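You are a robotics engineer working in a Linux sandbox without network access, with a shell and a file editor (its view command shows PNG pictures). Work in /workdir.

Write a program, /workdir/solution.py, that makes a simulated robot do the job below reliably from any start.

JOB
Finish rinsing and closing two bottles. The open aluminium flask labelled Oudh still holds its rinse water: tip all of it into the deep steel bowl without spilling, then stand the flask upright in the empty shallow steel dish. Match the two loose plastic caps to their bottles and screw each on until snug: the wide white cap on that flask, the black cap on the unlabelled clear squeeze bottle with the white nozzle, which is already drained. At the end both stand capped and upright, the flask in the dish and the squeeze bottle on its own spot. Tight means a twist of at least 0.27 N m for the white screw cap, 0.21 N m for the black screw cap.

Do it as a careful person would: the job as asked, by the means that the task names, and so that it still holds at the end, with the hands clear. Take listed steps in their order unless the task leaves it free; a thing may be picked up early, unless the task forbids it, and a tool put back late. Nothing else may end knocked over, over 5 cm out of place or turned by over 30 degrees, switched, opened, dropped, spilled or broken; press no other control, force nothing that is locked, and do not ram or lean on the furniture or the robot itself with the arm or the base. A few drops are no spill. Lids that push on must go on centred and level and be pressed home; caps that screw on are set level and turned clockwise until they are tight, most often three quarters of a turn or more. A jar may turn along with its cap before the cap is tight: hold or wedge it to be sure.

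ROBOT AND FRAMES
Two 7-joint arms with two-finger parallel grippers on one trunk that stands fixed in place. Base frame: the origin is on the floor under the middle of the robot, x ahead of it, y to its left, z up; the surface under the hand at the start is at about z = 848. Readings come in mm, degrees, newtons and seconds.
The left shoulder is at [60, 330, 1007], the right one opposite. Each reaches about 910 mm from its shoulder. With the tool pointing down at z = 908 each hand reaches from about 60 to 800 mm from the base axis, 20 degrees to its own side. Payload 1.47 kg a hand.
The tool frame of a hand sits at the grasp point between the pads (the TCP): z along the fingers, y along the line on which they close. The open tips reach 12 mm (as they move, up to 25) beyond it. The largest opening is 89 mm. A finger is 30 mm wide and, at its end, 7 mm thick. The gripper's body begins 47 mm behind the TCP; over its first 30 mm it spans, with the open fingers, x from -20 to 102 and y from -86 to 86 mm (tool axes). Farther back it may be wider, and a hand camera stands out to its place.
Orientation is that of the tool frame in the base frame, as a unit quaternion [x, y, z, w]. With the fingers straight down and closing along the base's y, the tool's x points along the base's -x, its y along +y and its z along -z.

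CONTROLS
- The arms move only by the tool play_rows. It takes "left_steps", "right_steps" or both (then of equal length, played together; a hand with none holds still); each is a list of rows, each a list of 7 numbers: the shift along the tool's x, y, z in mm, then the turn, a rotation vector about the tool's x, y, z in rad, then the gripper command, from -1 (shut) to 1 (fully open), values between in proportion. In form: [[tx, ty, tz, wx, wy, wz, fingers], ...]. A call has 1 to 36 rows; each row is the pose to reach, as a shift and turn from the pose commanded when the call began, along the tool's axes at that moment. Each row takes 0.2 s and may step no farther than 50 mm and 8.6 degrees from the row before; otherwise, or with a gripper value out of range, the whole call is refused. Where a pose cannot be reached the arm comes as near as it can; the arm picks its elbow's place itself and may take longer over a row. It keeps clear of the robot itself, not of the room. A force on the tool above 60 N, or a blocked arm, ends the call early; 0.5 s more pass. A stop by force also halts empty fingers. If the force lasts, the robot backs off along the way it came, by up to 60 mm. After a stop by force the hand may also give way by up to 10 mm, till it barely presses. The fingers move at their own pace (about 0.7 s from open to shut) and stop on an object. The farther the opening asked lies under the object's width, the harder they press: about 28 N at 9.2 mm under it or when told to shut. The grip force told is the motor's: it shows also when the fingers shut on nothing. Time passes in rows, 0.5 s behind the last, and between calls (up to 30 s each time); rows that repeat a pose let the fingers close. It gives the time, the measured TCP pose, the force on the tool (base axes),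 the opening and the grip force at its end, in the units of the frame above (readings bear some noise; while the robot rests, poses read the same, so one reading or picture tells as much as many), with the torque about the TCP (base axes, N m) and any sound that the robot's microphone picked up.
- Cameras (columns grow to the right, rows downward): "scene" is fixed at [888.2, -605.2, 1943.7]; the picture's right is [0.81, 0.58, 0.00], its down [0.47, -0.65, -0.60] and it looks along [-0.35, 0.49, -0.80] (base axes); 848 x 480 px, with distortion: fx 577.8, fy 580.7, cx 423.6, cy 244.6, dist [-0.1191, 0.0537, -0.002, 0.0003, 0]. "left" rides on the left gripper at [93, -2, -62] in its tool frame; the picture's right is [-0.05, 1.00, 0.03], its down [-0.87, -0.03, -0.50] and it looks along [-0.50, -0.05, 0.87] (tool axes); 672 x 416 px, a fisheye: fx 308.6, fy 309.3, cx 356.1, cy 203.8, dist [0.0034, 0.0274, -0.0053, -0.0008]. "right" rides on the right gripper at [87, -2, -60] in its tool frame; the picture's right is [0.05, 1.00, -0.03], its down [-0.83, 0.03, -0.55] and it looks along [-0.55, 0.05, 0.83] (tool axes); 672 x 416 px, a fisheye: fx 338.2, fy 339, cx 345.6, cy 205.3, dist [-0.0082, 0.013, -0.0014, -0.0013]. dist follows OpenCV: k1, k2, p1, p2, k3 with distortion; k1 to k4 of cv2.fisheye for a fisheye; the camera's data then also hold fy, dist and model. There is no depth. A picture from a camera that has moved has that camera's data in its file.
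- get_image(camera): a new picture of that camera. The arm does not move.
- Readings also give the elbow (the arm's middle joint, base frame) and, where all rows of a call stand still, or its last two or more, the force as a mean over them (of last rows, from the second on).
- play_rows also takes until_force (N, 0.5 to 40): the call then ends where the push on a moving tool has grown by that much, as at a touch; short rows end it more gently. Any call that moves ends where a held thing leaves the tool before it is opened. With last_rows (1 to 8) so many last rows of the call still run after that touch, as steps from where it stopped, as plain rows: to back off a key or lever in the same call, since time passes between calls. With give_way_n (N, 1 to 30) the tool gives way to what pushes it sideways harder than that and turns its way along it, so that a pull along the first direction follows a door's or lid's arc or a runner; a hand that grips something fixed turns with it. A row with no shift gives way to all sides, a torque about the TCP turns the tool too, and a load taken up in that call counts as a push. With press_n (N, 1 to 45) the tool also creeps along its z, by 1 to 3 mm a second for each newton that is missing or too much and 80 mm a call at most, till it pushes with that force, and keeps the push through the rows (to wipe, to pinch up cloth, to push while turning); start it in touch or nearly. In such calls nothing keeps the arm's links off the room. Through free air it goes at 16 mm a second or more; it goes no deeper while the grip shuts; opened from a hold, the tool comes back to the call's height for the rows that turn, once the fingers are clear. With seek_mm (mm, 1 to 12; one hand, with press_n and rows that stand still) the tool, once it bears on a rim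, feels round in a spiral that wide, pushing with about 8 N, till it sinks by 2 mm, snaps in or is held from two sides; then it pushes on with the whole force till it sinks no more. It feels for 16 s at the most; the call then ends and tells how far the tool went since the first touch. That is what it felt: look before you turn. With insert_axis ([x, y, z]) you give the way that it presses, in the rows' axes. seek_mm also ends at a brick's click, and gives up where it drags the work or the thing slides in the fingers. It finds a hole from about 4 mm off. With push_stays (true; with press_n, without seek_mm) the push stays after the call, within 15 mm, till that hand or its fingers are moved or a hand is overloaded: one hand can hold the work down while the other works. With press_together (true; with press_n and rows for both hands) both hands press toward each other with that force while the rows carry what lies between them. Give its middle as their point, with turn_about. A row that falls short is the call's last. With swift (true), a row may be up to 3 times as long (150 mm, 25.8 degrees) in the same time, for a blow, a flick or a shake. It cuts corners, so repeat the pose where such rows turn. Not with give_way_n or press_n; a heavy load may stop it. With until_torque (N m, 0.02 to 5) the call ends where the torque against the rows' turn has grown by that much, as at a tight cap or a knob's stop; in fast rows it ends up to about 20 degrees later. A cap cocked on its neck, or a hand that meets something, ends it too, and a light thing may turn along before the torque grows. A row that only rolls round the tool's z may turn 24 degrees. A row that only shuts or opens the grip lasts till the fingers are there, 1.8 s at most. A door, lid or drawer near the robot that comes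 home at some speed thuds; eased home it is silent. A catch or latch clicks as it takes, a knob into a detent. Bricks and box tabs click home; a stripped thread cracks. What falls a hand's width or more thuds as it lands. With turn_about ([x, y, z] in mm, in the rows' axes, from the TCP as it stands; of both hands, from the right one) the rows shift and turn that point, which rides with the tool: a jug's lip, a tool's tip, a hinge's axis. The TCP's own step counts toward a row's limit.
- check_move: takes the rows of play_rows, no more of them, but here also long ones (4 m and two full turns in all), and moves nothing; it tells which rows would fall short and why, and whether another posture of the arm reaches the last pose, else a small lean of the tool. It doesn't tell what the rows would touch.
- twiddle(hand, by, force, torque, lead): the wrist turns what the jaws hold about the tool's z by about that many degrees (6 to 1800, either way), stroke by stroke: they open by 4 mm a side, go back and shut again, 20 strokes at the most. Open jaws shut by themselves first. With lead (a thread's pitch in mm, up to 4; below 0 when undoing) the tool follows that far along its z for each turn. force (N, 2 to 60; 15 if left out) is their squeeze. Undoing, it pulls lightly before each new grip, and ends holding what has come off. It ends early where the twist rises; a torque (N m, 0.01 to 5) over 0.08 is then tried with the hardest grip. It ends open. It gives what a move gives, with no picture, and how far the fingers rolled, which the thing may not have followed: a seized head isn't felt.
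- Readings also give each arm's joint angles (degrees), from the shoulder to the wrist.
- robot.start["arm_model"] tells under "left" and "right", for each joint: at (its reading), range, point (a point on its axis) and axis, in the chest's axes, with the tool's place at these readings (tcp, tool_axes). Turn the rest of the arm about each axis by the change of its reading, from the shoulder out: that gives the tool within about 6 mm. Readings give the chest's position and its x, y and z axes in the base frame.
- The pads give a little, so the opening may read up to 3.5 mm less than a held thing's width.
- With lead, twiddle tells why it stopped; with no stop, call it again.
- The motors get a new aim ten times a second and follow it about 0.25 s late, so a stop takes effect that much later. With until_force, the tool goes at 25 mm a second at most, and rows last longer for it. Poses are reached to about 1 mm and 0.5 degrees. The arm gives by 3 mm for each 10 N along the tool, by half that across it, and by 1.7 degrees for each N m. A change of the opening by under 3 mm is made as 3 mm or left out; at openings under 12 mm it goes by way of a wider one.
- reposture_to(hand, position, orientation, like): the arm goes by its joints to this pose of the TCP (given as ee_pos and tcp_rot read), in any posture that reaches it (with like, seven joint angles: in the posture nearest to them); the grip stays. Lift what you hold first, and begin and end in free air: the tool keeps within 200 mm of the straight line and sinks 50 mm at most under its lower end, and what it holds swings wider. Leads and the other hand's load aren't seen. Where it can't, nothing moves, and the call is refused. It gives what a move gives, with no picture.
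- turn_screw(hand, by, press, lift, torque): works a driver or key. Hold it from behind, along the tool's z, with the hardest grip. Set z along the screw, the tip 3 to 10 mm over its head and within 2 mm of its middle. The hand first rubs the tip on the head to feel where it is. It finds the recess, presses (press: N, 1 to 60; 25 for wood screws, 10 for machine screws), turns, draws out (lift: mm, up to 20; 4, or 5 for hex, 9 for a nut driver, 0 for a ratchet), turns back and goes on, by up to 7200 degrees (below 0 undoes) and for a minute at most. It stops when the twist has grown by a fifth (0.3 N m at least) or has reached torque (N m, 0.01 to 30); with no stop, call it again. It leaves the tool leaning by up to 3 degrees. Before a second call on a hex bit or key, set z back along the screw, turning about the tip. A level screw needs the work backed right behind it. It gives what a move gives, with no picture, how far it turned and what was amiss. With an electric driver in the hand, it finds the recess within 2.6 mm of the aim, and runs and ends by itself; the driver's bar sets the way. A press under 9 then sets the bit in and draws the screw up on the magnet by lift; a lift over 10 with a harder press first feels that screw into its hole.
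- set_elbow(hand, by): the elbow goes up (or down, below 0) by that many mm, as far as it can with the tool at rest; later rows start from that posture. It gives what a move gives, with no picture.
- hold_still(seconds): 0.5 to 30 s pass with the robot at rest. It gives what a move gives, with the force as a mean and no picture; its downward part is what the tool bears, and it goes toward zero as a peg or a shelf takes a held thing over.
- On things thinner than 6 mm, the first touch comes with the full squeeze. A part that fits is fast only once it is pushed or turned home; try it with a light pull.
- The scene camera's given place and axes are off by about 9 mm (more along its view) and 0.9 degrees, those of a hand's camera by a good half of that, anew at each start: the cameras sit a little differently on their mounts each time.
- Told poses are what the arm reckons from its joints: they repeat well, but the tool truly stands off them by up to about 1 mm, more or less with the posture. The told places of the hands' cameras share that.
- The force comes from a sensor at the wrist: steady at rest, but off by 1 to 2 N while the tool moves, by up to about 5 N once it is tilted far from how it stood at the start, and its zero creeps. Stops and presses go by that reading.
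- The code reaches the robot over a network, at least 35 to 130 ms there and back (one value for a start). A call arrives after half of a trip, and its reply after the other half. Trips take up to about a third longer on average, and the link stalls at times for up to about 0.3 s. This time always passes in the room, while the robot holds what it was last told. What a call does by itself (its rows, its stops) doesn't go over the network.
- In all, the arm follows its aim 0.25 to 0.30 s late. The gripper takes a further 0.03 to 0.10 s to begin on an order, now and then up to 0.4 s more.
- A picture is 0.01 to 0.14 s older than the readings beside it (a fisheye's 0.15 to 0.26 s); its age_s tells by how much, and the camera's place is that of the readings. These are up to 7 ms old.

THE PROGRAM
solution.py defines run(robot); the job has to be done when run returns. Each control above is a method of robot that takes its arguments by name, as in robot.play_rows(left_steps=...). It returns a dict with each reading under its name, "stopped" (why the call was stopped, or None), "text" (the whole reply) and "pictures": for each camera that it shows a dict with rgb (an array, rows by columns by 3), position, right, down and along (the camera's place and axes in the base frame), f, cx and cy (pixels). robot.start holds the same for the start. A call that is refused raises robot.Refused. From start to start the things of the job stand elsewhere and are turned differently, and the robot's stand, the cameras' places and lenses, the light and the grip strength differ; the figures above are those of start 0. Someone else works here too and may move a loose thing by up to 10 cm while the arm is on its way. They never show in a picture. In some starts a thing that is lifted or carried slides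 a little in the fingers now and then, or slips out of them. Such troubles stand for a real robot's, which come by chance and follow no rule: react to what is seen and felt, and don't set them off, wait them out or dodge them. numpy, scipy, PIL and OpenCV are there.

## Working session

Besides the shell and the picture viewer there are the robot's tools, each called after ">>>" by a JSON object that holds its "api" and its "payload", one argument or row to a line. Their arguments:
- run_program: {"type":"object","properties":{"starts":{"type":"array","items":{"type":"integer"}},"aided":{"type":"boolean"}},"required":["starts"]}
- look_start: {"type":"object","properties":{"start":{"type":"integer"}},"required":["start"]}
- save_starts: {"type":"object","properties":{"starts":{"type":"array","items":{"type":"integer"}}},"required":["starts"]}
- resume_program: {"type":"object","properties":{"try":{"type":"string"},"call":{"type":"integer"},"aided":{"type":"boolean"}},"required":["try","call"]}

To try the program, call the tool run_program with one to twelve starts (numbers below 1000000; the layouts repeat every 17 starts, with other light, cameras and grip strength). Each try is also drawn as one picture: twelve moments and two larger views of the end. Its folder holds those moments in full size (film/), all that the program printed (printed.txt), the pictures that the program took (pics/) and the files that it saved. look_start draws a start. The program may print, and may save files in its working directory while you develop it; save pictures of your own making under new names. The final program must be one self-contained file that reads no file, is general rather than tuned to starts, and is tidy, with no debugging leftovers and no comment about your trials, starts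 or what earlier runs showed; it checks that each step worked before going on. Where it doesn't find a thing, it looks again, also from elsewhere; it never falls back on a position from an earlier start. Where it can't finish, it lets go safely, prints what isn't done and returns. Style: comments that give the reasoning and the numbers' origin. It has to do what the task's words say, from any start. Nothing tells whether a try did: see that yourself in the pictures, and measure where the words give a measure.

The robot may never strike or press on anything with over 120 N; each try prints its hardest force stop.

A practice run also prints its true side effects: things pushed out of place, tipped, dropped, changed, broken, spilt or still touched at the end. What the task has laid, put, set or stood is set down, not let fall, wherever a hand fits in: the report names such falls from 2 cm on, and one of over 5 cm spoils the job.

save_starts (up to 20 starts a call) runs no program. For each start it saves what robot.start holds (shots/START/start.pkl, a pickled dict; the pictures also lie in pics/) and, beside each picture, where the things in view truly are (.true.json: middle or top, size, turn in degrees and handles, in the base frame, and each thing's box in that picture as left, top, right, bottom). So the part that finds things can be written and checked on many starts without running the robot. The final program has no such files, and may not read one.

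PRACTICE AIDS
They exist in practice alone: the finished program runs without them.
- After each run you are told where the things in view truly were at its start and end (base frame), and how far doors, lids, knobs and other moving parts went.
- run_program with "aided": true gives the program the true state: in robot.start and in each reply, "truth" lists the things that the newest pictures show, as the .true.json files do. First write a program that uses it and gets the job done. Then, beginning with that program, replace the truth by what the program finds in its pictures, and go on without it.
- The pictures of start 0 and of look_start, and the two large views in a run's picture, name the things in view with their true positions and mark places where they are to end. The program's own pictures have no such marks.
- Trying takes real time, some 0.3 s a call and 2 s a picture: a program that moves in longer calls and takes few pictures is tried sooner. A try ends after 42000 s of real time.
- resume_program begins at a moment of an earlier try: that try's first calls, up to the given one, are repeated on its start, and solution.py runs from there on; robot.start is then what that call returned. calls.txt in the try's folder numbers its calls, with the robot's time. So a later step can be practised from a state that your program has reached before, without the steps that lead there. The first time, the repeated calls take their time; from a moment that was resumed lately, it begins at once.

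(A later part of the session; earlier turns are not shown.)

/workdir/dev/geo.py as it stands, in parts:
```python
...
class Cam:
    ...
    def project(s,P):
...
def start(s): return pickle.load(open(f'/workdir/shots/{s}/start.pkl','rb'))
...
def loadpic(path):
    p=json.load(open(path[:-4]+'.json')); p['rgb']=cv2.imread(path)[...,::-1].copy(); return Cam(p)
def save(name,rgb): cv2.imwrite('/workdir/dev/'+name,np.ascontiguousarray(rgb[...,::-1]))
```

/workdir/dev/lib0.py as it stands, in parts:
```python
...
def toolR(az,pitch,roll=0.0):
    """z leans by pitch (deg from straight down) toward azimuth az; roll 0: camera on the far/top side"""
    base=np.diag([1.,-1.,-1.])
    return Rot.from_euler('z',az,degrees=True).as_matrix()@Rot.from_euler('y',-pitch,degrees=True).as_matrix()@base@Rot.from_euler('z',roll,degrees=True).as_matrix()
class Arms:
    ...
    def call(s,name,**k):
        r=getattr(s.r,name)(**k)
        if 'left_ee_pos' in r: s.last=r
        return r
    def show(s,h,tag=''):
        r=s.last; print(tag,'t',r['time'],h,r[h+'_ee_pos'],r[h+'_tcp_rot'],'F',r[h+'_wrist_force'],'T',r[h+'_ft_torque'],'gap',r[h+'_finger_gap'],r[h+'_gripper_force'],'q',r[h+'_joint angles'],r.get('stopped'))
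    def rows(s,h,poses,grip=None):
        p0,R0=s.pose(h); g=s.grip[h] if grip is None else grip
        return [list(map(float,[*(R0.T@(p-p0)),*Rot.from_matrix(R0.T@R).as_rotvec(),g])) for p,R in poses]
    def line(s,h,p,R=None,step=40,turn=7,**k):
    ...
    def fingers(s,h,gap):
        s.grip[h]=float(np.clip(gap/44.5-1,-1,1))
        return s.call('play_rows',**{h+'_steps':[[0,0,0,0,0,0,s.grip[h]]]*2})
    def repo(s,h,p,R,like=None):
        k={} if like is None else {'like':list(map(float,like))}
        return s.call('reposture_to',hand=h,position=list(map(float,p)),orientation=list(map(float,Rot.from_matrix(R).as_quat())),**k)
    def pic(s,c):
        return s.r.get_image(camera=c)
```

```bash
cd /workdir; ls runs/003_start3 runs/003_start3/pics; cat runs/003_start3/calls.txt | cut -c1-150; grep -v "^\[{" runs/003_start3/printed.txt | cut -c1-400 | head -30; cd dev; cat > mont.py <<'E'
import sys,cv2,numpy as np
# mont.py cols scale files...
cols=int(sys.argv[1]); sc=float(sys.argv[2]); ims=[cv2.imread(f) for f in sys.argv[3:]]
h=max(i.shape[0] for i in ims); w=max(i.shape[1] for i in ims)
out=[]
for f,i in zip(sys.argv[3:],ims):
    i=cv2.copyMakeBorder(i,0,h-i.shape[0],0,w-i.shape[1],0); i=cv2.resize(i,None,fx=sc,fy=sc,interpolation=cv2.INTER_AREA if sc<1 else cv2.INTER_CUBIC)
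    cv2.putText(i,'/'.join(f.split('/')[-3::2])[-34:],(3,12),0,.42,(0,255,255)); out.append(i)
while len(out)%cols: out.append(out[0]*0)
cv2.imwrite('/workdir/dev/m.png',np.vstack([np.hstack(out[i:i+cols]) for i in range(0,len(out),cols)]))
E
python3 mont.py 3 0.85 $(ls ../runs/003_start3/pics/*.png | grep -v -e 000_ -e scene)
```

```text
runs/003_start3:
calls.txt
film
film.png
pics
printed.txt
solution.py

runs/003_start3/pics:
000_left.json
000_left.png
000_right.json
000_right.png
000_scene.json
000_scene.png
006_right.json
006_right.png
007_scene.json
007_scene.png
009_right.json
009_right.png
011_right.json
011_right.png
012_left.json
012_left.png
015_right.json
015_right.png
017_right.json
017_right.png
018_left.json
018_left.png
020_right.json
020_right.png
021_left.json
021_left.png
1 1.2 s play_rows
2 1.3 s check_move
3 3.5 s reposture_to
4 7.8 s reposture_to
5 7.9 s get_image
6 8.0 s get_image
7 9.2 s play_rows
8 9.3 s get_image
9 10.7 s play_rows
10 10.8 s get_image
11 10.9 s get_image
12 14.1 s play_rows
13 14.2 s get_image
14 15.6 s play_rows
15 15.7 s get_image
16 15.8 s get_image
17 17.4 s play_rows
18 17.5 s get_image
19 17.5 s get_image
['Refused', 'start']
time: 1.2
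left_ee_pos: [400.0, 199.7, 1149.8]
left_tcp_rot: [0.0, 1.0, 0.0, 0.0]
left_wrist_force: [0.3, -0.3, -0.2]
left_ft_torque: [0.04, 0.04, 0.0]
left_finger_gap: 88.8
left_gripper_force: 0.1
left_joint angles: [42.7, -20.8, -16.4, 106.5, -5.8, 93.5, -153.1]
left_elbow: [28.1, 379.7, 1299.0]
right_ee_pos: [335.1, -202.0, 1212.0]
right_tcp_rot: [0.0, 1.0, 0.0, -0.001]
right_wrist_force: [0.2, -0.2, -0.1]
right_ft_torque: [0.03, 0.03, 0.01]
right_finger_gap: 88.8
right_gripper_force: 0.1
right_joint angles: [70.3, -31.4, -26.6, 100.1, -14.2, 108.1, -137.4]
right_elbow: [43.8, -443.9, 1282.1]
left joints allow a turn about the tool's z of: [90.0, -360.0]
chest position: [-0.0, 0.1, 1007.0]
chest axes: [[1.0, 0.0, 0.0], [0.0, 1.0, 0.0], [0.0, 0.0, 1.0]]
{'stopped': None, 'time': 1.2, 'left_ee_pos': [400.0, 199.7, 1149.8], 'left_tcp_rot': [0.0, 1.0, 0.0, 0.0], 'left_wrist_force': [0.3, -0.3, -0.2], 'left_ft_torque': [0.04, 0.04, 0.0], 'left_finger_gap': 88.8, 'left_gripper_force': 0.1, 'left_joint angles': [42.7, -20.8, -16.4, 106.5, -5.8, 93.5, -153.1], 'left_elbow': [28.1, 379.7, 1299.0], 'right_ee_pos': [335.1, -202.0, 1212.0], 'right_tcp_rot':
{'stopped': None, 'text': 'left hand would fall short: row 1 (row 1: the arm is stretched; short by 197.0 mm and 0.0 degrees; no clear posture reaches the last pose from here)', 'left hand would fall short': 'row 1 (row 1: the arm is stretched; short by 197.0 mm and 0.0 degrees; no clear posture reaches the last pose from here)', 'truth': [{'name': 'aluminium flask', 'centre': [534.0, -194.0, 784.
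 t 3.5 right [449.5, -120.1, 1099.5] [-0.5, -0.5, -0.5, 0.501] F [0.8, -0.7, -0.2] T [0.03, 0.02, 0.13] gap 88.8 0.1 q [84.6, -49.6, -74.2, 138.7, 56.0, 51.4, -116.5] None
 t 7.8 left [520.3, 60.0, 1049.5] [1.0, 0.002, 0.0, -0.001] F [-0.3, 0.2, -0.1] T [-0.03, -0.04, 0.01] gap 88.8 0.0 q [40.1, 11.0, -10.9, 90.0, 2.1, 79.2, 29.2] None
taken ['stopped', 'text', 'taken', 'truth', 'pictures']
 t 9.2 right [450.5, -150.0, 1099.9] [-0.405, -0.405, -0.579, 0.58] F [0.6, -0.6, -0.3] T [0.0, -0.02, 0.1] gap 88.8 0.0 q [89.4, -63.7, -86.8, 139.8, 59.8, 56.9, -128.9] None
 t 10.7 left [520.2, 60.1, 1049.8] [1.0, 0.001, 0.0, 0.0] F [0.2, -0.2, -0.2] T [0.02, 0.02, 0.01] gap 25.5 0.1 q [40.1, 11.0, -10.9, 90.0, 2.1, 79.2, 29.1] None
 t 14.1 left [519.3, 59.9, 1050.4] [0.708, 0.706, 0.001, 0.001] F [0.1, -0.1, -0.1] T [0.01, 0.01, -0.01] gap 25.5 0.2 q [49.1, 11.2, -21.0, 90.3, 4.0, 79.1, 117.6] None
```

View /workdir/dev/m.png

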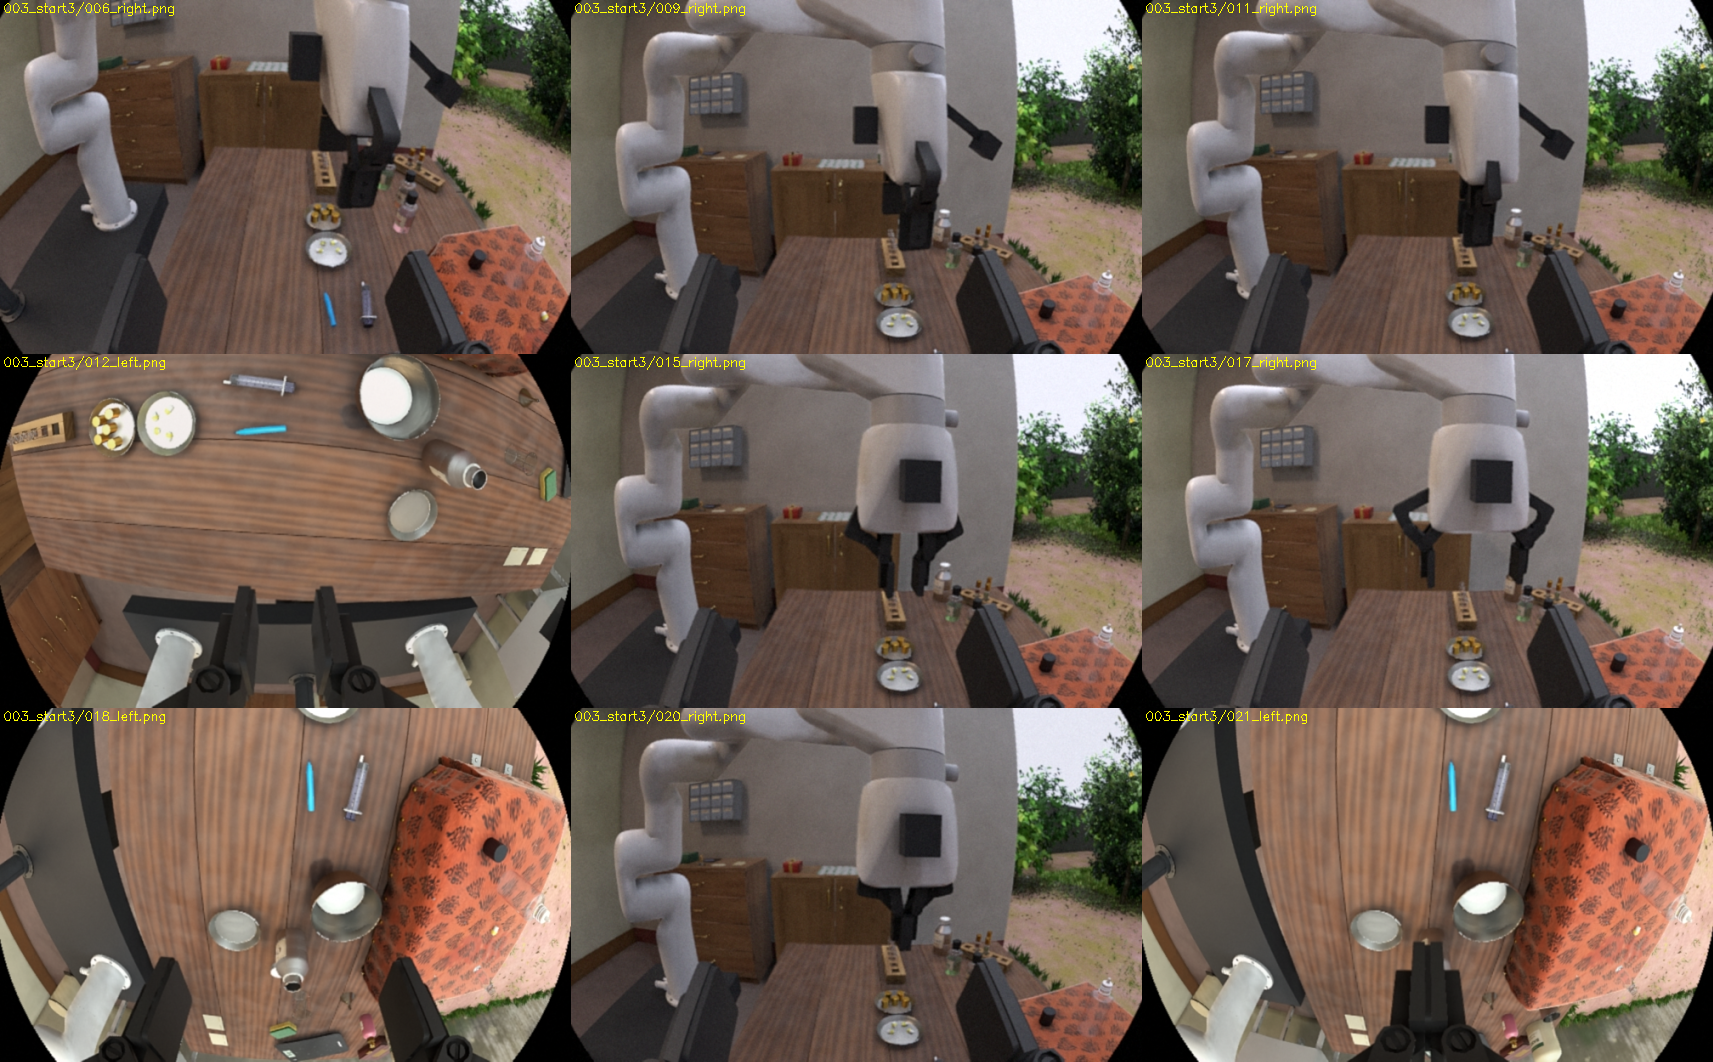

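```bash
cd /workdir/dev; cat > t.py <<'E'
from geo import *
out=[]
for n,ax in (('011',[1,0,0]),('015',[1,0,0]),('017',[1,0,0])):
    c=loadpic(f'../runs/003_start3/pics/{n}_right.png')
    U,V=np.meshgrid(np.arange(-130,130,.5),np.arange(290,-40,-.5))
    P=np.array([520,60,1050.])+U[...,None]*np.array(ax)+V[...,None]*np.array([0,0,1.])
    uv=c.project(P).astype(np.float32); o=cv2.remap(c.rgb,uv[...,0],uv[...,1],cv2.INTER_CUBIC)
    o=(255*(o/255.)**.6).astype(np.uint8)
    for u in range(-120,121,20): cv2.line(o,((u+130)*2,0),((u+130)*2,700),(0,255,255) if u else (255,0,0),1); cv2.putText(o,str(u),((u+130)*2,12),0,.35,(255,255,0))
    for v in range(-20,281,20): cv2.line(o,(0,(290-v)*2),(700,(290-v)*2),(0,255,255) if v else (255,0,0),1); cv2.putText(o,str(v),(0,(290-v)*2),0,.35,(255,255,0))
    out.append(o)
save('m.png',np.hstack(out))
E
python3 t.py
```

```text
(no output)
```

View /workdir/dev/m.png

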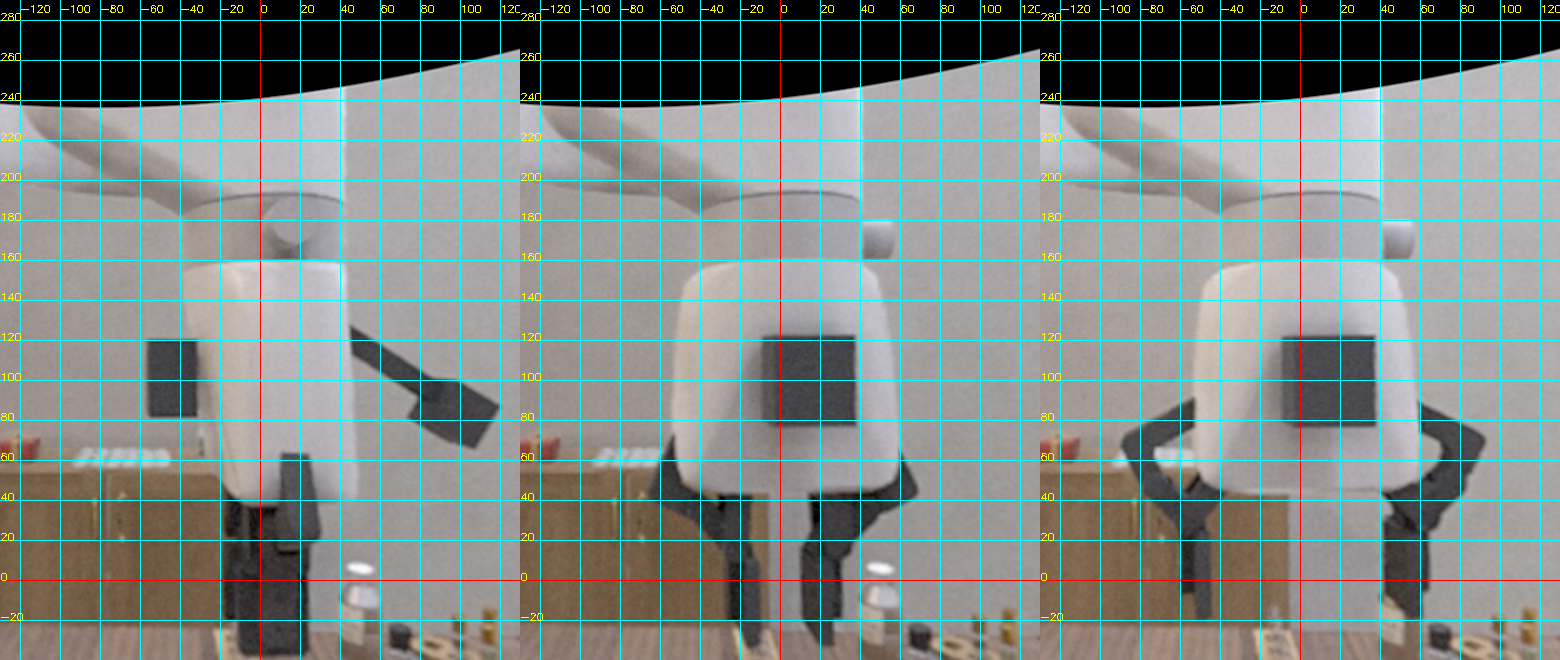

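```bash
cd /workdir/dev; cat > kin.py <<'E'
class Chain:
    def __init__(s,start,h):
        m=start['arm_model'][h]; o=np.array(start['chest position']); C=np.array(start['chest axes']).T
        s.at=np.radians(m['at']); s.lim=np.radians(m['range']); s.pt=np.array(m['point'])@C.T+o
        ax=np.array(m['axis'])@C.T; s.ax=ax/np.linalg.norm(ax,axis=1,keepdims=True)
        s.tcp=C@np.array(m['tcp'])+o; s.R0=Rot.from_matrix(C@np.array(m['tool_axes']).T).as_matrix()
        s.K=np.array([np.cross(np.eye(3),a) for a in s.ax]); s.K2=s.K@s.K
    def fk(s,q):
        q=np.atleast_2d(q); n=len(q); R=np.tile(np.eye(3),(n,1,1)); t=np.zeros((n,3)); P=[];Ax=[]
        for j in range(7):
            P.append(R@s.pt[j]+t); Ax.append(R@s.ax[j]); d=(q[:,j]-s.at[j])[:,None,None]
            R=R@(np.eye(3)+np.sin(d)*s.K[j]+(1-np.cos(d))*s.K2[j]); t=P[-1]-R@s.pt[j]
        return R@s.tcp+t,R@s.R0,np.stack(P,1),np.stack(Ax,1)
    def ik(s,p,R,q,it=40,margin=0.05):
        q=np.array(np.atleast_2d(q),float)
        for i in range(it+1):
            t,Rt,P,Ax=s.fk(q)
            e=np.concatenate([(p-t)/300,Rot.from_matrix(R@Rt.transpose(0,2,1)).as_rotvec()],1)
            if i==it: break
            J=np.concatenate([np.cross(Ax,t[:,None]-P)/300,Ax],2).transpose(0,2,1)
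            dq=(J.transpose(0,2,1)@np.linalg.solve(J@J.transpose(0,2,1)+1e-3*np.eye(6),e[...,None]))[...,0]
            dq/=np.maximum(1,np.abs(dq).max(1,keepdims=True)/.4)
            q=np.clip(q+dq,s.lim[:,0]+margin,s.lim[:,1]-margin)
        return q,np.linalg.norm(e,axis=1)*300
E
cat > t.py <<'E'
from geo import *
exec(open('lib0.py').read()); exec(open('kin.py').read())
np.set_printoptions(precision=0,suppress=True,linewidth=150)
st=start(3); C={h:Chain(st,h) for h in ('left','right')}
for h,q in (('right',[84.6, -49.6, -74.2, 138.7, 56.0, 51.4, -116.5]),('left',[49.1, 11.2, -21.0, 90.3, 4.0, 79.1, 117.6])):
    t,R,P,Ax=C[h].fk(np.radians(q)); print(t.round(1),Rot.from_matrix(R[0]).as_quat()*100)
rng=np.random.default_rng(0)
def best(h,p,R):
    c=C[h]; q0=rng.uniform(c.lim[:,0],c.lim[:,1],(300,7)); q0[:,0]*=.5; q0[:,2]*=.5; q0[:,1]=q0[:,1]*.5+.3
    q,e=c.ik(np.array(p,float),R,q0); ok=e<1
    if not ok.any(): return None
    q=q[ok]; t,_,P,Ax=c.fk(q)
    sc=P[:,3,2]*.3+P[:,5,2]; i=np.argmax(sc)
    return np.degrees(q[i]),P[i,3],P[i,5]
for name,h,p in (('B flask','right',[534,-194,783]),('A flask','left',[703,102,779]),('B bottle','left',[861,74,884])):
  for pitch in (80,60):
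    for az in (-90,-60,-30,0,30,60,90): print(name,pitch,az,best(h,p,toolR(az,pitch)))
E
python3 t.py
```

```text
[[ 449. -120. 1099.]] [-50. -50. -50.  50.]
[[ 519.   60. 1050.]] [71. 71.  0.  0.]
B flask 80 -90 (array([ 30.,  64.,  16.,  75., -62., 114., 152.]), array([ 300., -175., 1089.]), array([499.,  37., 892.]))
B flask 80 -60 (array([ 39.,  46.,   6., 109., -76.,  90., 157.]), array([ 250., -171., 1172.]), array([393.,  -9., 895.]))
B flask 80 -30 (array([  43.,   35.,   -1.,  133., -106.,   76.,  168.]), array([ 215., -188., 1218.]), array([327., -92., 899.]))
B flask 80 0 (array([  10.,   30.,   16.,  150., -155.,   82.,  172.]), array([ 243., -282., 1237.]), array([ 304., -204.,  900.]))
B flask 80 30 (array([  23.,   29.,  -16.,  150.,  158.,   82., -172.]), array([ 238., -269., 1238.]), array([ 330., -300.,  900.]))
B flask 80 60 (array([ -12.,   34.,    3.,  134.,  108.,   75., -169.]), array([ 264., -370., 1220.]), array([ 407., -386.,  899.]))
B flask 80 90 (array([  -7.,   45.,   -5.,  111.,   77.,   89., -157.]), array([ 302., -366., 1176.]), array([ 505., -425.,  895.]))
B flask 60 -90 (array([ 26.,  49.,  13.,  90., -52.,  93., 151.]), array([ 282., -207., 1163.]), array([498., -14., 964.]))
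B flask 60 -60 (array([ 29.,  34.,  10., 116., -71.,  72., 150.]), array([ 236., -220., 1220.]), array([410., -57., 963.]))
B flask 60 -30 (array([  42.,   23.,   -9.,  135., -102.,   49.,  156.]), array([ 188., -227., 1255.]), array([ 364., -131.,  967.]))
B flask 60 0 (array([  24.,   18.,   -1.,  144., -151.,   43.,  170.]), array([ 187., -275., 1270.]), array([ 358., -207.,  971.]))
B flask 60 30 (array([  16.,   17.,   -5.,  144.,  154.,   43., -169.]), array([ 193., -296., 1271.]), array([ 374., -270.,  971.]))
B flask 60 60 (array([ -10.,   23.,   10.,  136.,  105.,   48., -157.]), array([ 221., -350., 1257.]), array([ 419., -334.,  967.]))
B flask 60 90 (array([   2.,   33.,   -9.,  118.,   73.,   71., -150.]), array([ 264., -331., 1224.]), array([ 496., -375.,  963.]))
A flask 80 -90 (array([   0.,   69.,   -2.,   66.,   84.,   84., -135.]), array([ 352.,  330., 1062.]), array([649., 336., 875.]))
A flask 80 -60 (array([  -1.,   52.,    8.,   98.,  113.,   60., -155.]), array([ 323.,  329., 1146.]), array([560., 286., 890.]))
A flask 80 -30 (array([  16.,   45.,   -1.,  111.,  163.,   57., -172.]), array([ 295.,  262., 1177.]), array([499., 208., 896.]))
A flask 80 0 (array([  34.,   47.,   -7.,  108., -146.,   55.,  171.]), array([ 270.,  197., 1170.]), array([473., 114., 896.]))
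A flask 80 30 (array([  40.,   56.,   -5.,   91., -102.,   66.,  148.]), array([ 270.,  158., 1129.]), array([482.,  21., 886.]))
A flask 80 60 (array([ 38.,  80.,   7.,  46., -82.,  95., 128.]), array([ 292.,  144., 1005.]), array([533., -71., 867.]))
A flask 80 90 None
A flask 60 -90 (array([   9.,   59.,   -9.,   73.,   76.,   72., -128.]), array([ 336.,  293., 1113.]), array([643., 292., 943.]))
A flask 60 -60 (array([   5.,   45.,    7.,   97.,   99.,   39., -138.]), array([ 304.,  304., 1175.]), array([566., 237., 951.]))
A flask 60 -30 (array([   9.,   43.,   10.,  100.,  158.,   22., -172.]), array([ 292.,  284., 1188.]), array([545., 181., 968.]))
A flask 60 0 (array([  39.,   44.,  -19.,   99., -138.,   21.,  164.]), array([ 257.,  191., 1181.]), array([526., 122., 966.]))
A flask 60 30 (array([ 30.,  48.,   1.,  93., -91.,  50., 133.]), array([ 278.,  202., 1164.]), array([513.,  56., 947.]))
A flask 60 60 (array([ 30.,  67.,  13.,  59., -73.,  83., 126.]), array([ 305.,  176., 1075.]), array([554., -33., 941.]))
A flask 60 90 None
B bottle 80 -90 None
B bottle 80 -60 (array([   5.,   70.,    6.,   49.,   95.,   50., -119.]), array([ 351.,  297., 1059.]), array([685., 246., 963.]))
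B bottle 80 -30 (array([   5.,   61.,   20.,   61.,  145.,   20., -166.]), array([ 338.,  289., 1105.]), array([ 653.,  174., 1000.]))
B bottle 80 0 (array([  34.,   63.,  -25.,   61., -128.,   21.,  157.]), array([ 306.,  191., 1100.]), array([630., 104., 996.]))
B bottle 80 30 (array([ 31.,  77.,  -4.,  37., -89.,  57., 112.]), array([ 318.,  182., 1023.]), array([620.,  16., 955.]))
B bottle 80 60 None
B bottle 80 90 None
B bottle 60 -90 None
B bottle 60 -60 (array([ 14.,  69., -12.,  43.,  80.,  49., -93.]), array([ 346.,  269., 1064.]), array([ 689.,  219., 1011.]))
B bottle 60 -30 (array([ 23.,  60.,  -5.,  59.,  88.,  10., -90.]), array([ 320.,  226., 1108.]), array([ 638.,  115., 1007.]))
B bottle 60 0 (array([ 15.,  60.,   3.,  60., -86.,  16.,  92.]), array([ 328.,  253., 1110.]), array([ 649.,  150., 1010.]))
B bottle 60 30 (array([ 29.,  78.,  -8.,  27., -56.,  53.,  86.]), array([ 324.,  192., 1015.]), array([ 636.,   31., 1003.]))
B bottle 60 60 None
B bottle 60 90 None
```

```bash
cd /workdir/dev; cat > e2.py <<'E'
def solve(A,h,p,R,seed=None):
    c=A.ch[h]; rng=np.random.default_rng(0)
    q0=rng.uniform(c.lim[:,0],c.lim[:,1],(200,7)); q0[:,0]*=.4; q0[:,2]*=.2; q0[:,1]=q0[:,1]*.4+.4
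    q,e=c.ik(np.array(p,float),R,q0); q=q[e<1]
    t,_,P,Ax=c.fk(q); sc=P[:,3,2]*.3+P[:,5,2]
    return np.degrees(q[np.argmax(sc)])
def go(A,h,p,R):
    A.repo(h,p,R,solve(A,h,p,R)); A.show(h)
def run(robot):
    A=Arms(robot); A.ch={h:Chain(robot.start,h) for h in ('left','right')}
    go(A,'right',[420,-200,1000],toolR(-10,80))
    A.line('right',[440,-180,850],toolR(-10,100)); A.show('right'); r=A.pic('right'); print(r['truth'])
    A.line('right',[440,-180,1000],toolR(-10,80)); A.show('right')
    go(A,'right',[530,-200,1000],toolR(-90,0))
    A.line('right',[534,-194,900]); A.pic('right')
    A.line('right',[508,-283,900]);A.line('right',[508,-283,790]); r=A.pic('right'); print(r['truth'])
    A.line('right',[508,-283,1000])
    go(A,'left',[650,120,1050],toolR(-25,80))
    A.line('left',[760,50,950],toolR(-25,80)); A.show('left'); A.pic('left')
    A.line('left',[810,26,915],toolR(-25,80)); A.show('left'); A.pic('left')
    A.line('left',[730,90,950],toolR(-25,80));A.line('left',[730,90,900],toolR(-25,70)); A.show('left'); A.pic('left')
E
cat lib0.py kin.py e2.py > ../solution.py
```

```text
(no output)
```

>>> {"api": "run_program", "payload": {
  "starts": [3],
  "aided": true
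}}

```text
start 3: the program ran to its end; ended at 27 s after 19 calls; force stops 0; side effects: none; picture: runs/004_start3/film.png
truly, at the start (base frame, mm): aluminium flask middle [534.0, -194.0, 784.0], turned -94.0 degrees; steel wash bowl middle [618.0, -90.0, 756.0], turned -107.0 degrees; steel drip dish middle [425.0, -167.0, 732.0], turned -94.0 degrees; plain plastic bottle middle [858.0, 4.0, 899.0], turned -94.0 degrees
truly, at the end (base frame, mm): aluminium flask middle [534.0, -194.0, 784.0], turned -94.0 degrees; steel wash bowl middle [618.0, -90.0, 756.0], turned -107.0 degrees; steel drip dish middle [425.0, -167.0, 732.0], turned -94.0 degrees; plain plastic bottle middle [858.0, 4.0, 899.0], turned -94.0 degrees; black screw cap middle [791.0, 59.0, 866.0], turned -94.0 degrees; white nozzle middle [858.0, 4.0, 945.0], turned -94.0 degrees; syringe middle [630.0, 102.0, 732.0], turned -100.0 degrees; syringe plunger middle [626.0, 84.0, 732.0], slid to -0.0 (shut 0.0, open 58.0); black screw cap middle [778.0, 300.0, 816.0], turned -91.0 degrees; roller plug middle [877.0, -88.0, 859.0], turned 132.0 degrees; felt pen middle [558.0, 96.0, 727.0], turned 4.0 degrees; attar stock bottle middle [778.0, 300.0, 769.0], turned -91.0 degrees; white screw cap middle [508.0, -283.0, 731.0], turned -94.0 degrees; steel plug dish middle [578.0, 239.0, 731.0], turned -94.0 degrees; small glass beaker middle [560.0, -389.0, 752.0], turned -66.0 degrees; roller plug middle [558.0, 235.0, 733.0], turned 103.0 degrees
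truly, parts that move: syringe plunger slides from 0 (shut) to 58 (open) mm: -0 at the start, -0 to -0 on the way, -0 at the end; atomiser button slides from 0 (shut) to 6 (open) mm: -0 at the start, -0 to -0 on the way, -0 at the end
 [508.0, -283.0, 731.0], 'size': [34.0, 34.0, 16.0], 'yaw': -94.0, 'tilt': 0, 'foot_top_z': [723.0, 739.0]}, {'name': 'small glass beaker', 'centre': [560.0, -389.0, 752.0], 'size': [44.0, 44.0, 59.0], 'yaw': -66.0, 'tilt': 0, 'foot_top_z': [723.0, 782.0]}, {'name': 'small steel funnel', 'centre': [682.0, -406.0, 743.0], 'size': [41.0, 39.0, 40.0], 'yaw': -57.0, 'tilt': 180, 'foot_top_z': [723.0, 763.0]}, {'name': 'sponge', 'centre': [516.0, -554.0, 736.0], 'corners': [[554.0, -553.0, 734.0], [532.0, -519.0, 734.0], [478.0, -555.0, 729.0], [501.0, -588.0, 730.0]], 'top_z': 748.0}, {'name': 'tester card', 'centre': [309.0, -550.0, 723.0], 'size': [85.0, 55.0, 1.0], 'yaw': -94.0, 'tilt': 0, 'foot_top_z': [723.0, 724.0]}, {'name': 'atomiser button', 'centre': [757.0, -519.0, 821.0], 'handles': [[757.0, -519.0, 827.0]], 'moves': 'slides', 'axis': [0.0, 0.0, -1.0], 'now': -0.0, 'shut_open': [0.0, 6.0]}, {'name': 'rose water atomiser', 'centre': [757.0, -519.0, 766.0], 'size': [38.0, 38.0, 86.0], 'yaw': -52.0, 'tilt': 0, 'foot_top_z': [723.0, 809.0]}, {'name': 'steel tumbler', 'centre': [849.0, -438.0, 758.0], 'size': [53.0, 53.0, 70.0], 'yaw': -71.0, 'tilt': 0, 'foot_top_z': [723.0, 793.0]}, {'name': 'felt pen', 'centre': [558.0, 96.0, 727.0], 'size': [9.0, 8.0, 78.0], 'yaw': 4.0, 'tilt': 90, 'foot_top_z': [722.0, 733.0]}, {'name': 'glass stirring rod', 'centre': [854.0, -452.0, 783.0], 'size': [6.0, 6.0, 130.0], 'yaw': -70.0, 'tilt': 31, 'foot_top_z': [725.0, 840.0]}, {'name': 'syringe plunger', 'centre': [626.0, 84.0, 732.0], 'handles': [[620.0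, 47.0, 732.0]], 'moves': 'slides', 'axis': [-0.17, -0.99, 0.01], 'now': -0.0, 'shut_open': [0.0, 58.0]}, {'name': 'syringe', 'centre': [630.0, 102.0, 732.0], 'size': [18.0, 29.0, 86.0], 'yaw': -100.0, 'tilt': 90, 'foot_top_z': [722.0, 741.0]}]
 t 22.2 left [650.0, 120.3, 1049.9] [0.748, -0.164, 0.627, 0.14] F [-0.3, 0.2, 0.3] T [0.01, -0.02, 0.0] gap 88.8 0.0 q [-10.7, 3.9, 29.7, 121.0, 166.6, 24.8, -170.5] None
 t 23.8 left [760.9, 50.4, 950.8] [0.747, -0.166, 0.628, 0.14] F [0.0, 0.0, 0.0] T [-0.01, -0.07, 0.02] gap 88.8 0.0 q [24.3, 34.2, -3.6, 94.4, 171.6, 29.1, -171.2] None
 t 24.9 left [808.7, 25.7, 915.2] [0.749, -0.167, 0.627, 0.137] F [0.0, -0.2, 0.2] T [0.0, -0.06, 0.05] gap 88.8 0.0 q [32.7, 48.9, -14.7, 77.2, 171.0, 25.9, -161.6] None
 t 27.4 left [729.8, 90.9, 900.2] [0.799, -0.178, 0.561, 0.122] F [0.1, 0.3, -0.2] T [-0.02, -0.05, -0.04] gap 88.8 0.0 q [39.8, 33.8, -22.9, 102.0, 160.9, 26.3, -152.6] None
```

```bash
cd /workdir/dev; python3 mont.py 3 0.95 $(ls ../runs/004_start3/pics/*.png | grep -v -e 000_ -e scene)
```

```text
(no output)
```

View /workdir/dev/m.png

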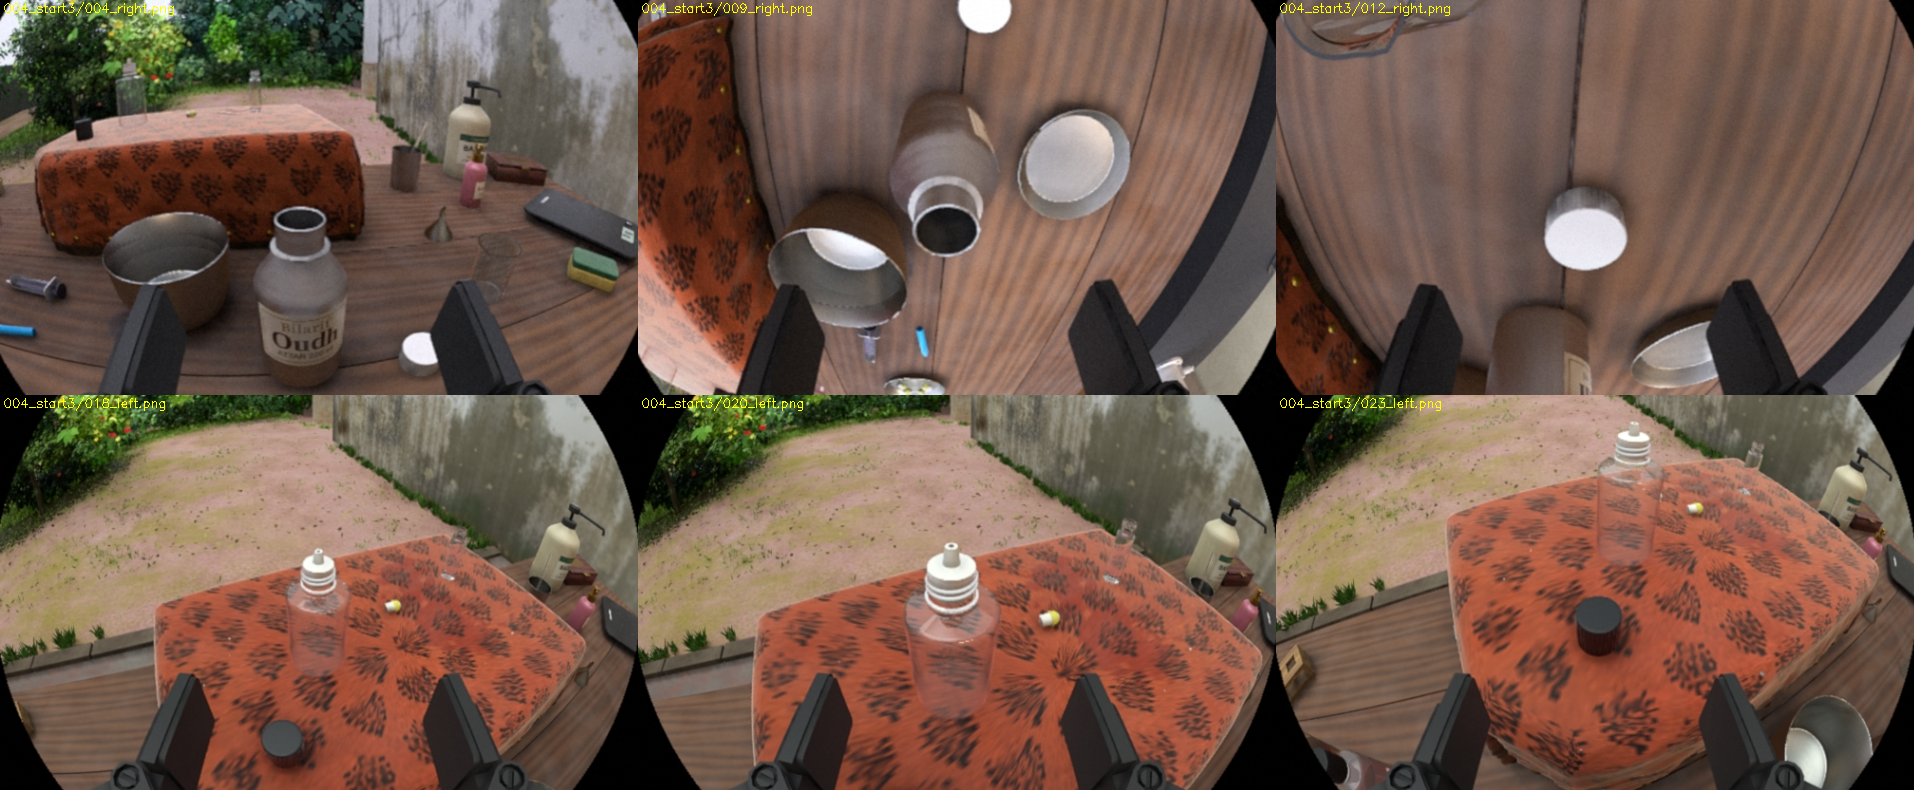

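```bash
cd /workdir/dev; cat > t.py <<'E'
from geo import *
out=[]
for n,p in (('004_right',[534,-194,723]),('020_left',[858,4,853]),('023_left',[858,4,853])):
    c=loadpic(f'../runs/004_start3/pics/{n}.png'); p=np.array(p,float)
    d=p-c.pos; print(d,np.degrees(np.arctan2(d[2]+100,np.hypot(*d[:2])))); ax=np.cross(d,[0,0,1]); ax/=np.linalg.norm(ax)
    U,V=np.meshgrid(np.arange(-45,45,.25),np.arange(140,-20,-.25))
    P=p+U[...,None]*np.array(ax)+V[...,None]*np.array([0,0,1.])
    uv=c.project(P).astype(np.float32); o=cv2.remap(c.rgb,uv[...,0],uv[...,1],cv2.INTER_CUBIC)
    o=(255*(o/255.)**.7).astype(np.uint8); g=o.copy()
    for u in range(-40,41,10): cv2.line(g,((u+45)*4,0),((u+45)*4,700),(0,255,255) if u else (255,0,0),1); cv2.putText(g,str(u),((u+45)*4,12),0,.35,(255,255,0))
    for v in range(-20,141,10): cv2.line(g,(0,(140-v)*4),(700,(140-v)*4),(0,255,255) if v else (255,0,0),1); cv2.putText(g,str(v),(0,(140-v)*4),0,.35,(255,255,0))
    out.append(cv2.addWeighted(o,.5,g,.5,0))
save('m.png',np.hstack(out))
E
python3 t.py
```

```text
[ 167.1  -28.5 -208. ] -32.501996331548064
[  89.3  -43.  -165.1] -33.29781349982552
[ 152.2 -100.3 -156.6] -17.250420162998854
```

View /workdir/dev/m.png

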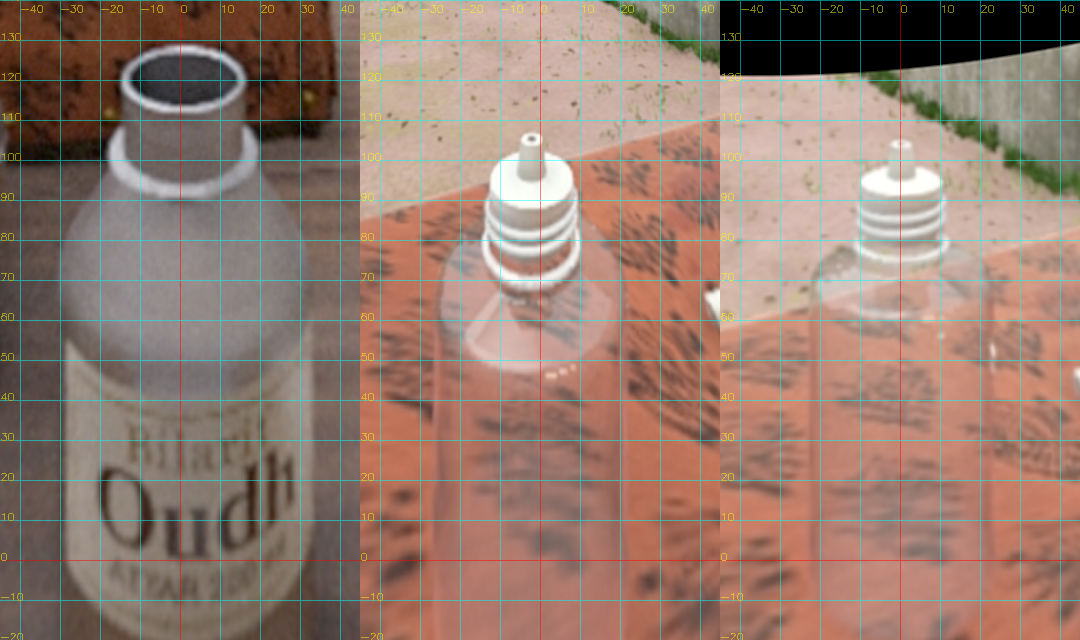

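```bash
cd /workdir/dev; cat > com.py <<'E'
def solve(A,h,p,R,seed=None):
    c=A.ch[h]; rng=np.random.default_rng(0)
    q0=rng.uniform(c.lim[:,0],c.lim[:,1],(200,7)); q0[:,0]*=.4; q0[:,2]*=.2; q0[:,1]=q0[:,1]*.4+.4
    q,e=c.ik(np.array(p,float),R,q0); q=q[e<1]
    t,_,P,Ax=c.fk(q); sc=P[:,3,2]*.3+P[:,5,2]-100*np.abs(q[:,2])
    return np.degrees(q[np.argmax(sc)])
def go(A,h,p,R):
    A.repo(h,p,R,solve(A,h,p,R)); A.show(h)
def weigh(A,h,tag=''):
    r=A.call('hold_still',seconds=1); print('weigh',tag,r[h+'_wrist_force'],r[h+'_ft_torque'],r[h+'_finger_gap'],r[h+'_gripper_force'],[k for k in r if 'sound' in k or 'heard' in k])
def tr(r,name):
    for t in r.get('truth',[]):
        if t['name']==name: print('   truth',t)
Z=np.array([0,0,1.])
E
cat > e3.py <<'E'
def run(robot):
    A=Arms(robot); A.ch={h:Chain(robot.start,h) for h in ('left','right')}
    F=np.array([534,-194,723.]); B=np.array([618,-90,788.]); h='right'
    R=toolR(-20,75); g=F+55*Z
    go(A,'left',[560,130,960],toolR(-80,60))
    go(A,h,g-R[:,2]*80+Z*150,R)
    A.line(h,g-R[:,2]*80); A.show(h); weigh(A,h,'empty')
    A.line(h,g,step=15); A.show(h); A.pic(h)
    A.fingers(h,0); A.show(h)
    A.line(h,g+Z*20,step=10); weigh(A,h,'full'); tr(A.pic(h),'aluminium flask')
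    A.line(h,g+Z*90,step=20); weigh(A,h,'full')
    m0=R.T@Z
    def pose(rho):
        Rr=R@Rot.from_euler('z',-rho,degrees=True).as_matrix(); m=Rr@m0
        th=np.arccos(np.clip(m[2],-1,1)); u=np.array([m[0],m[1],0]); u/=np.linalg.norm(u)
        dn=np.cos(th)*u-np.sin(th)*Z
        H=np.interp(np.degrees(th),[0,45,70,90,110,140],[140,95,50,30,30,45])
        lip=B+H*Z-10*u
        return lip-13*dn-68*m,Rr,np.degrees(th)
    A.line(h,*pose(7)[:2],step=20)
    rho=7
    for nxt in (35,55,70,80,90,100,110,120,130,140,150):
        P=[pose(x)[:2] for x in np.linspace(rho,nxt,int((nxt-rho)/2.5)+1)[1:]]; rho=nxt
        r=A.call('play_rows',right_steps=A.rows(h,P)); A.show(h,f'{pose(rho)[2]:.0f}')
        weigh(A,h); A.pic('left'); weigh(A,h)
        if nxt in (90,130): A.pic(h)
    P=[pose(x)[:2] for x in np.linspace(rho,7,30)[1:]]
    r=A.call('play_rows',right_steps=A.rows(h,P))
    A.line(h,g+Z*90,R); weigh(A,h,'after'); tr(A.pic(h),'aluminium flask')
    D=np.array([425,-167,723.])
    A.line(h,D+Z*145); A.line(h,D+Z*70); r=A.line(h,D+Z*50,step=3,until_force=3); A.show(h); print(r['text'][-300:])
    A.fingers(h,89); p,_=A.pose(h); A.line(h,p-R[:,2]*40+Z*100); tr(A.pic(h),'aluminium flask')
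E
cat lib0.py kin.py com.py e3.py > ../solution.py
```

```text
(no output)
```

>>> {"api": "run_program", "payload": {
  "starts": [3],
  "aided": true
}}

```text
start 3: the program ran to its end; ended at 93 s after 69 calls; force stops 0; side effects: none; picture: runs/005_start3/film.png
truly, at the start (base frame, mm): aluminium flask middle [534.0, -194.0, 784.0], turned -94.0 degrees; steel wash bowl middle [618.0, -90.0, 756.0], turned -107.0 degrees; steel drip dish middle [425.0, -167.0, 732.0], turned -94.0 degrees; plain plastic bottle middle [858.0, 4.0, 899.0], turned -94.0 degrees
truly, at the end (base frame, mm): aluminium flask middle [425.0, -167.0, 788.0], turned -94.0 degrees; steel wash bowl middle [619.0, -85.0, 756.0], turned -107.0 degrees; steel drip dish middle [425.0, -167.0, 732.0], turned -94.0 degrees; plain plastic bottle middle [858.0, 4.0, 899.0], turned -94.0 degrees; white screw cap middle [508.0, -283.0, 731.0], turned -94.0 degrees; felt pen middle [558.0, 96.0, 727.0], turned 4.0 degrees; syringe middle [630.0, 102.0, 732.0], turned -100.0 degrees; syringe plunger middle [626.0, 84.0, 732.0], slid to -0.0 (shut 0.0, open 58.0); roller plug middle [558.0, 235.0, 733.0], turned 103.0 degrees; roller plug middle [599.0, 232.0, 733.0], turned 10.0 degrees; steel plug dish middle [578.0, 239.0, 731.0], turned -94.0 degrees; black screw cap middle [791.0, 59.0, 866.0], turned -94.0 degrees; roller plug middle [569.0, 257.0, 733.0], turned 36.0 degrees; roller plug middle [591.0, 256.0, 733.0], turned 77.0 degrees; gold cap middle [560.0, 337.0, 738.0], turned -94.0 degrees; gold cap middle [610.0, 334.0, 738.0], turned -94.0 degrees
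truly, parts that move: syringe plunger slides from 0 (shut) to 58 (open) mm: -0 at the start, -0 to -0 on the way, -0 at the end
.0 []
105 t 55.4 right [618.4, -162.5, 848.2] [0.562, 0.56, 0.257, 0.552] F [0.5, -0.2, -1.2] T [-0.02, -0.08, 0.01] gap 55.7 27.6 q [44.4, 26.7, -13.1, 126.2, -116.1, 55.4, 47.6] None
weigh  [0.5, -0.2, -1.1] [-0.02, -0.06, 0.01] 55.7 27.3 []
weigh  [0.5, -0.1, -1.0] [-0.01, -0.06, -0.01] 55.7 27.6 []
114 t 60.1 right [622.9, -157.3, 858.7] [0.508, 0.61, 0.207, 0.573] F [0.8, 0.0, -0.8] T [-0.02, -0.03, -0.02] gap 55.7 27.1 q [45.1, 25.9, -13.8, 125.4, -115.4, 54.4, 35.4] None
weigh  [0.9, -0.2, -1.1] [-0.02, -0.06, -0.01] 55.7 27.1 []
weigh  [0.9, -0.1, -1.1] [-0.03, -0.06, -0.02] 55.7 26.7 []
122 t 64.7 right [628.2, -150.0, 871.7] [0.457, 0.648, 0.159, 0.588] F [0.9, -0.6, -0.9] T [-0.03, -0.06, 0.03] gap 55.7 26.9 q [45.7, 25.1, -14.3, 124.0, -113.5, 53.6, 23.4] None
weigh  [0.4, -0.3, -1.1] [-0.02, -0.09, 0.03] 55.7 26.8 []
weigh  [0.5, -0.3, -1.1] [-0.02, -0.09, 0.03] 55.7 27.4 []
130 t 69.5 right [632.1, -140.9, 882.6] [0.398, 0.688, 0.109, 0.597] F [0.8, -0.3, -0.8] T [0.0, -0.02, 0.01] gap 55.7 27.2 q [46.3, 24.4, -14.6, 122.7, -112.1, 52.6, 11.2] None
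weigh  [0.7, -0.4, -0.9] [-0.01, -0.04, 0.04] 55.7 27.3 []
weigh  [0.7, -0.4, -0.9] [-0.01, -0.04, 0.04] 55.7 27.1 []
138 t 74.1 right [636.3, -132.2, 890.8] [0.336, 0.718, 0.05, 0.608] F [0.6, -0.2, -1.1] T [-0.03, -0.07, 0.0] gap 55.7 27.2 q [47.2, 24.7, -14.8, 121.0, -110.0, 52.9, -1.2] None
weigh  [0.5, -0.3, -1.0] [-0.02, -0.05, 0.02] 55.7 27.0 []
weigh  [0.5, -0.2, -1.0] [-0.02, -0.07, 0.01] 55.7 26.6 []
weigh after [0.3, -0.4, -0.9] [0.0, -0.07, 0.05] 55.7 26.1 []
   truth {'name': 'aluminium flask', 'centre': [534.0, -194.0, 875.0], 'size': [58.0, 58.0, 123.0], 'yaw': -94.0, 'tilt': 0, 'foot_top_z': [813.0, 936.0]}
 t 90.8 right [425.4, -167.5, 782.2] [0.782, -0.137, 0.599, 0.106] F [0.3, -0.4, -0.7] T [-0.01, -0.06, 0.04] gap 55.7 27.5 q [50.5, 24.3, 4.9, 150.2, -103.5, 75.6, 173.8] stopped in row 6 (right hand): the force on the tool changed by as much as was asked; the commanded pose now lies on the row's line, as far along as the tool got
n about the tool's z of: [0.0, -350.0]
chest position: [-0.0, 0.1, 1007.0]
chest axes: [[1.0, 0.0, 0.0], [0.0, 1.0, 0.0], [0.0, 0.0, 1.0]]
stopped in row 6 (right hand): the force on the tool changed by as much as was asked; the commanded pose now lies on the row's line, as far along as the tool got
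   truth {'name': 'aluminium flask', 'centre': [425.0, -167.0, 788.0], 'size': [58.0, 58.0, 123.0], 'yaw': -94.0, 'tilt': 0, 'foot_top_z': [727.0, 850.0]}
```

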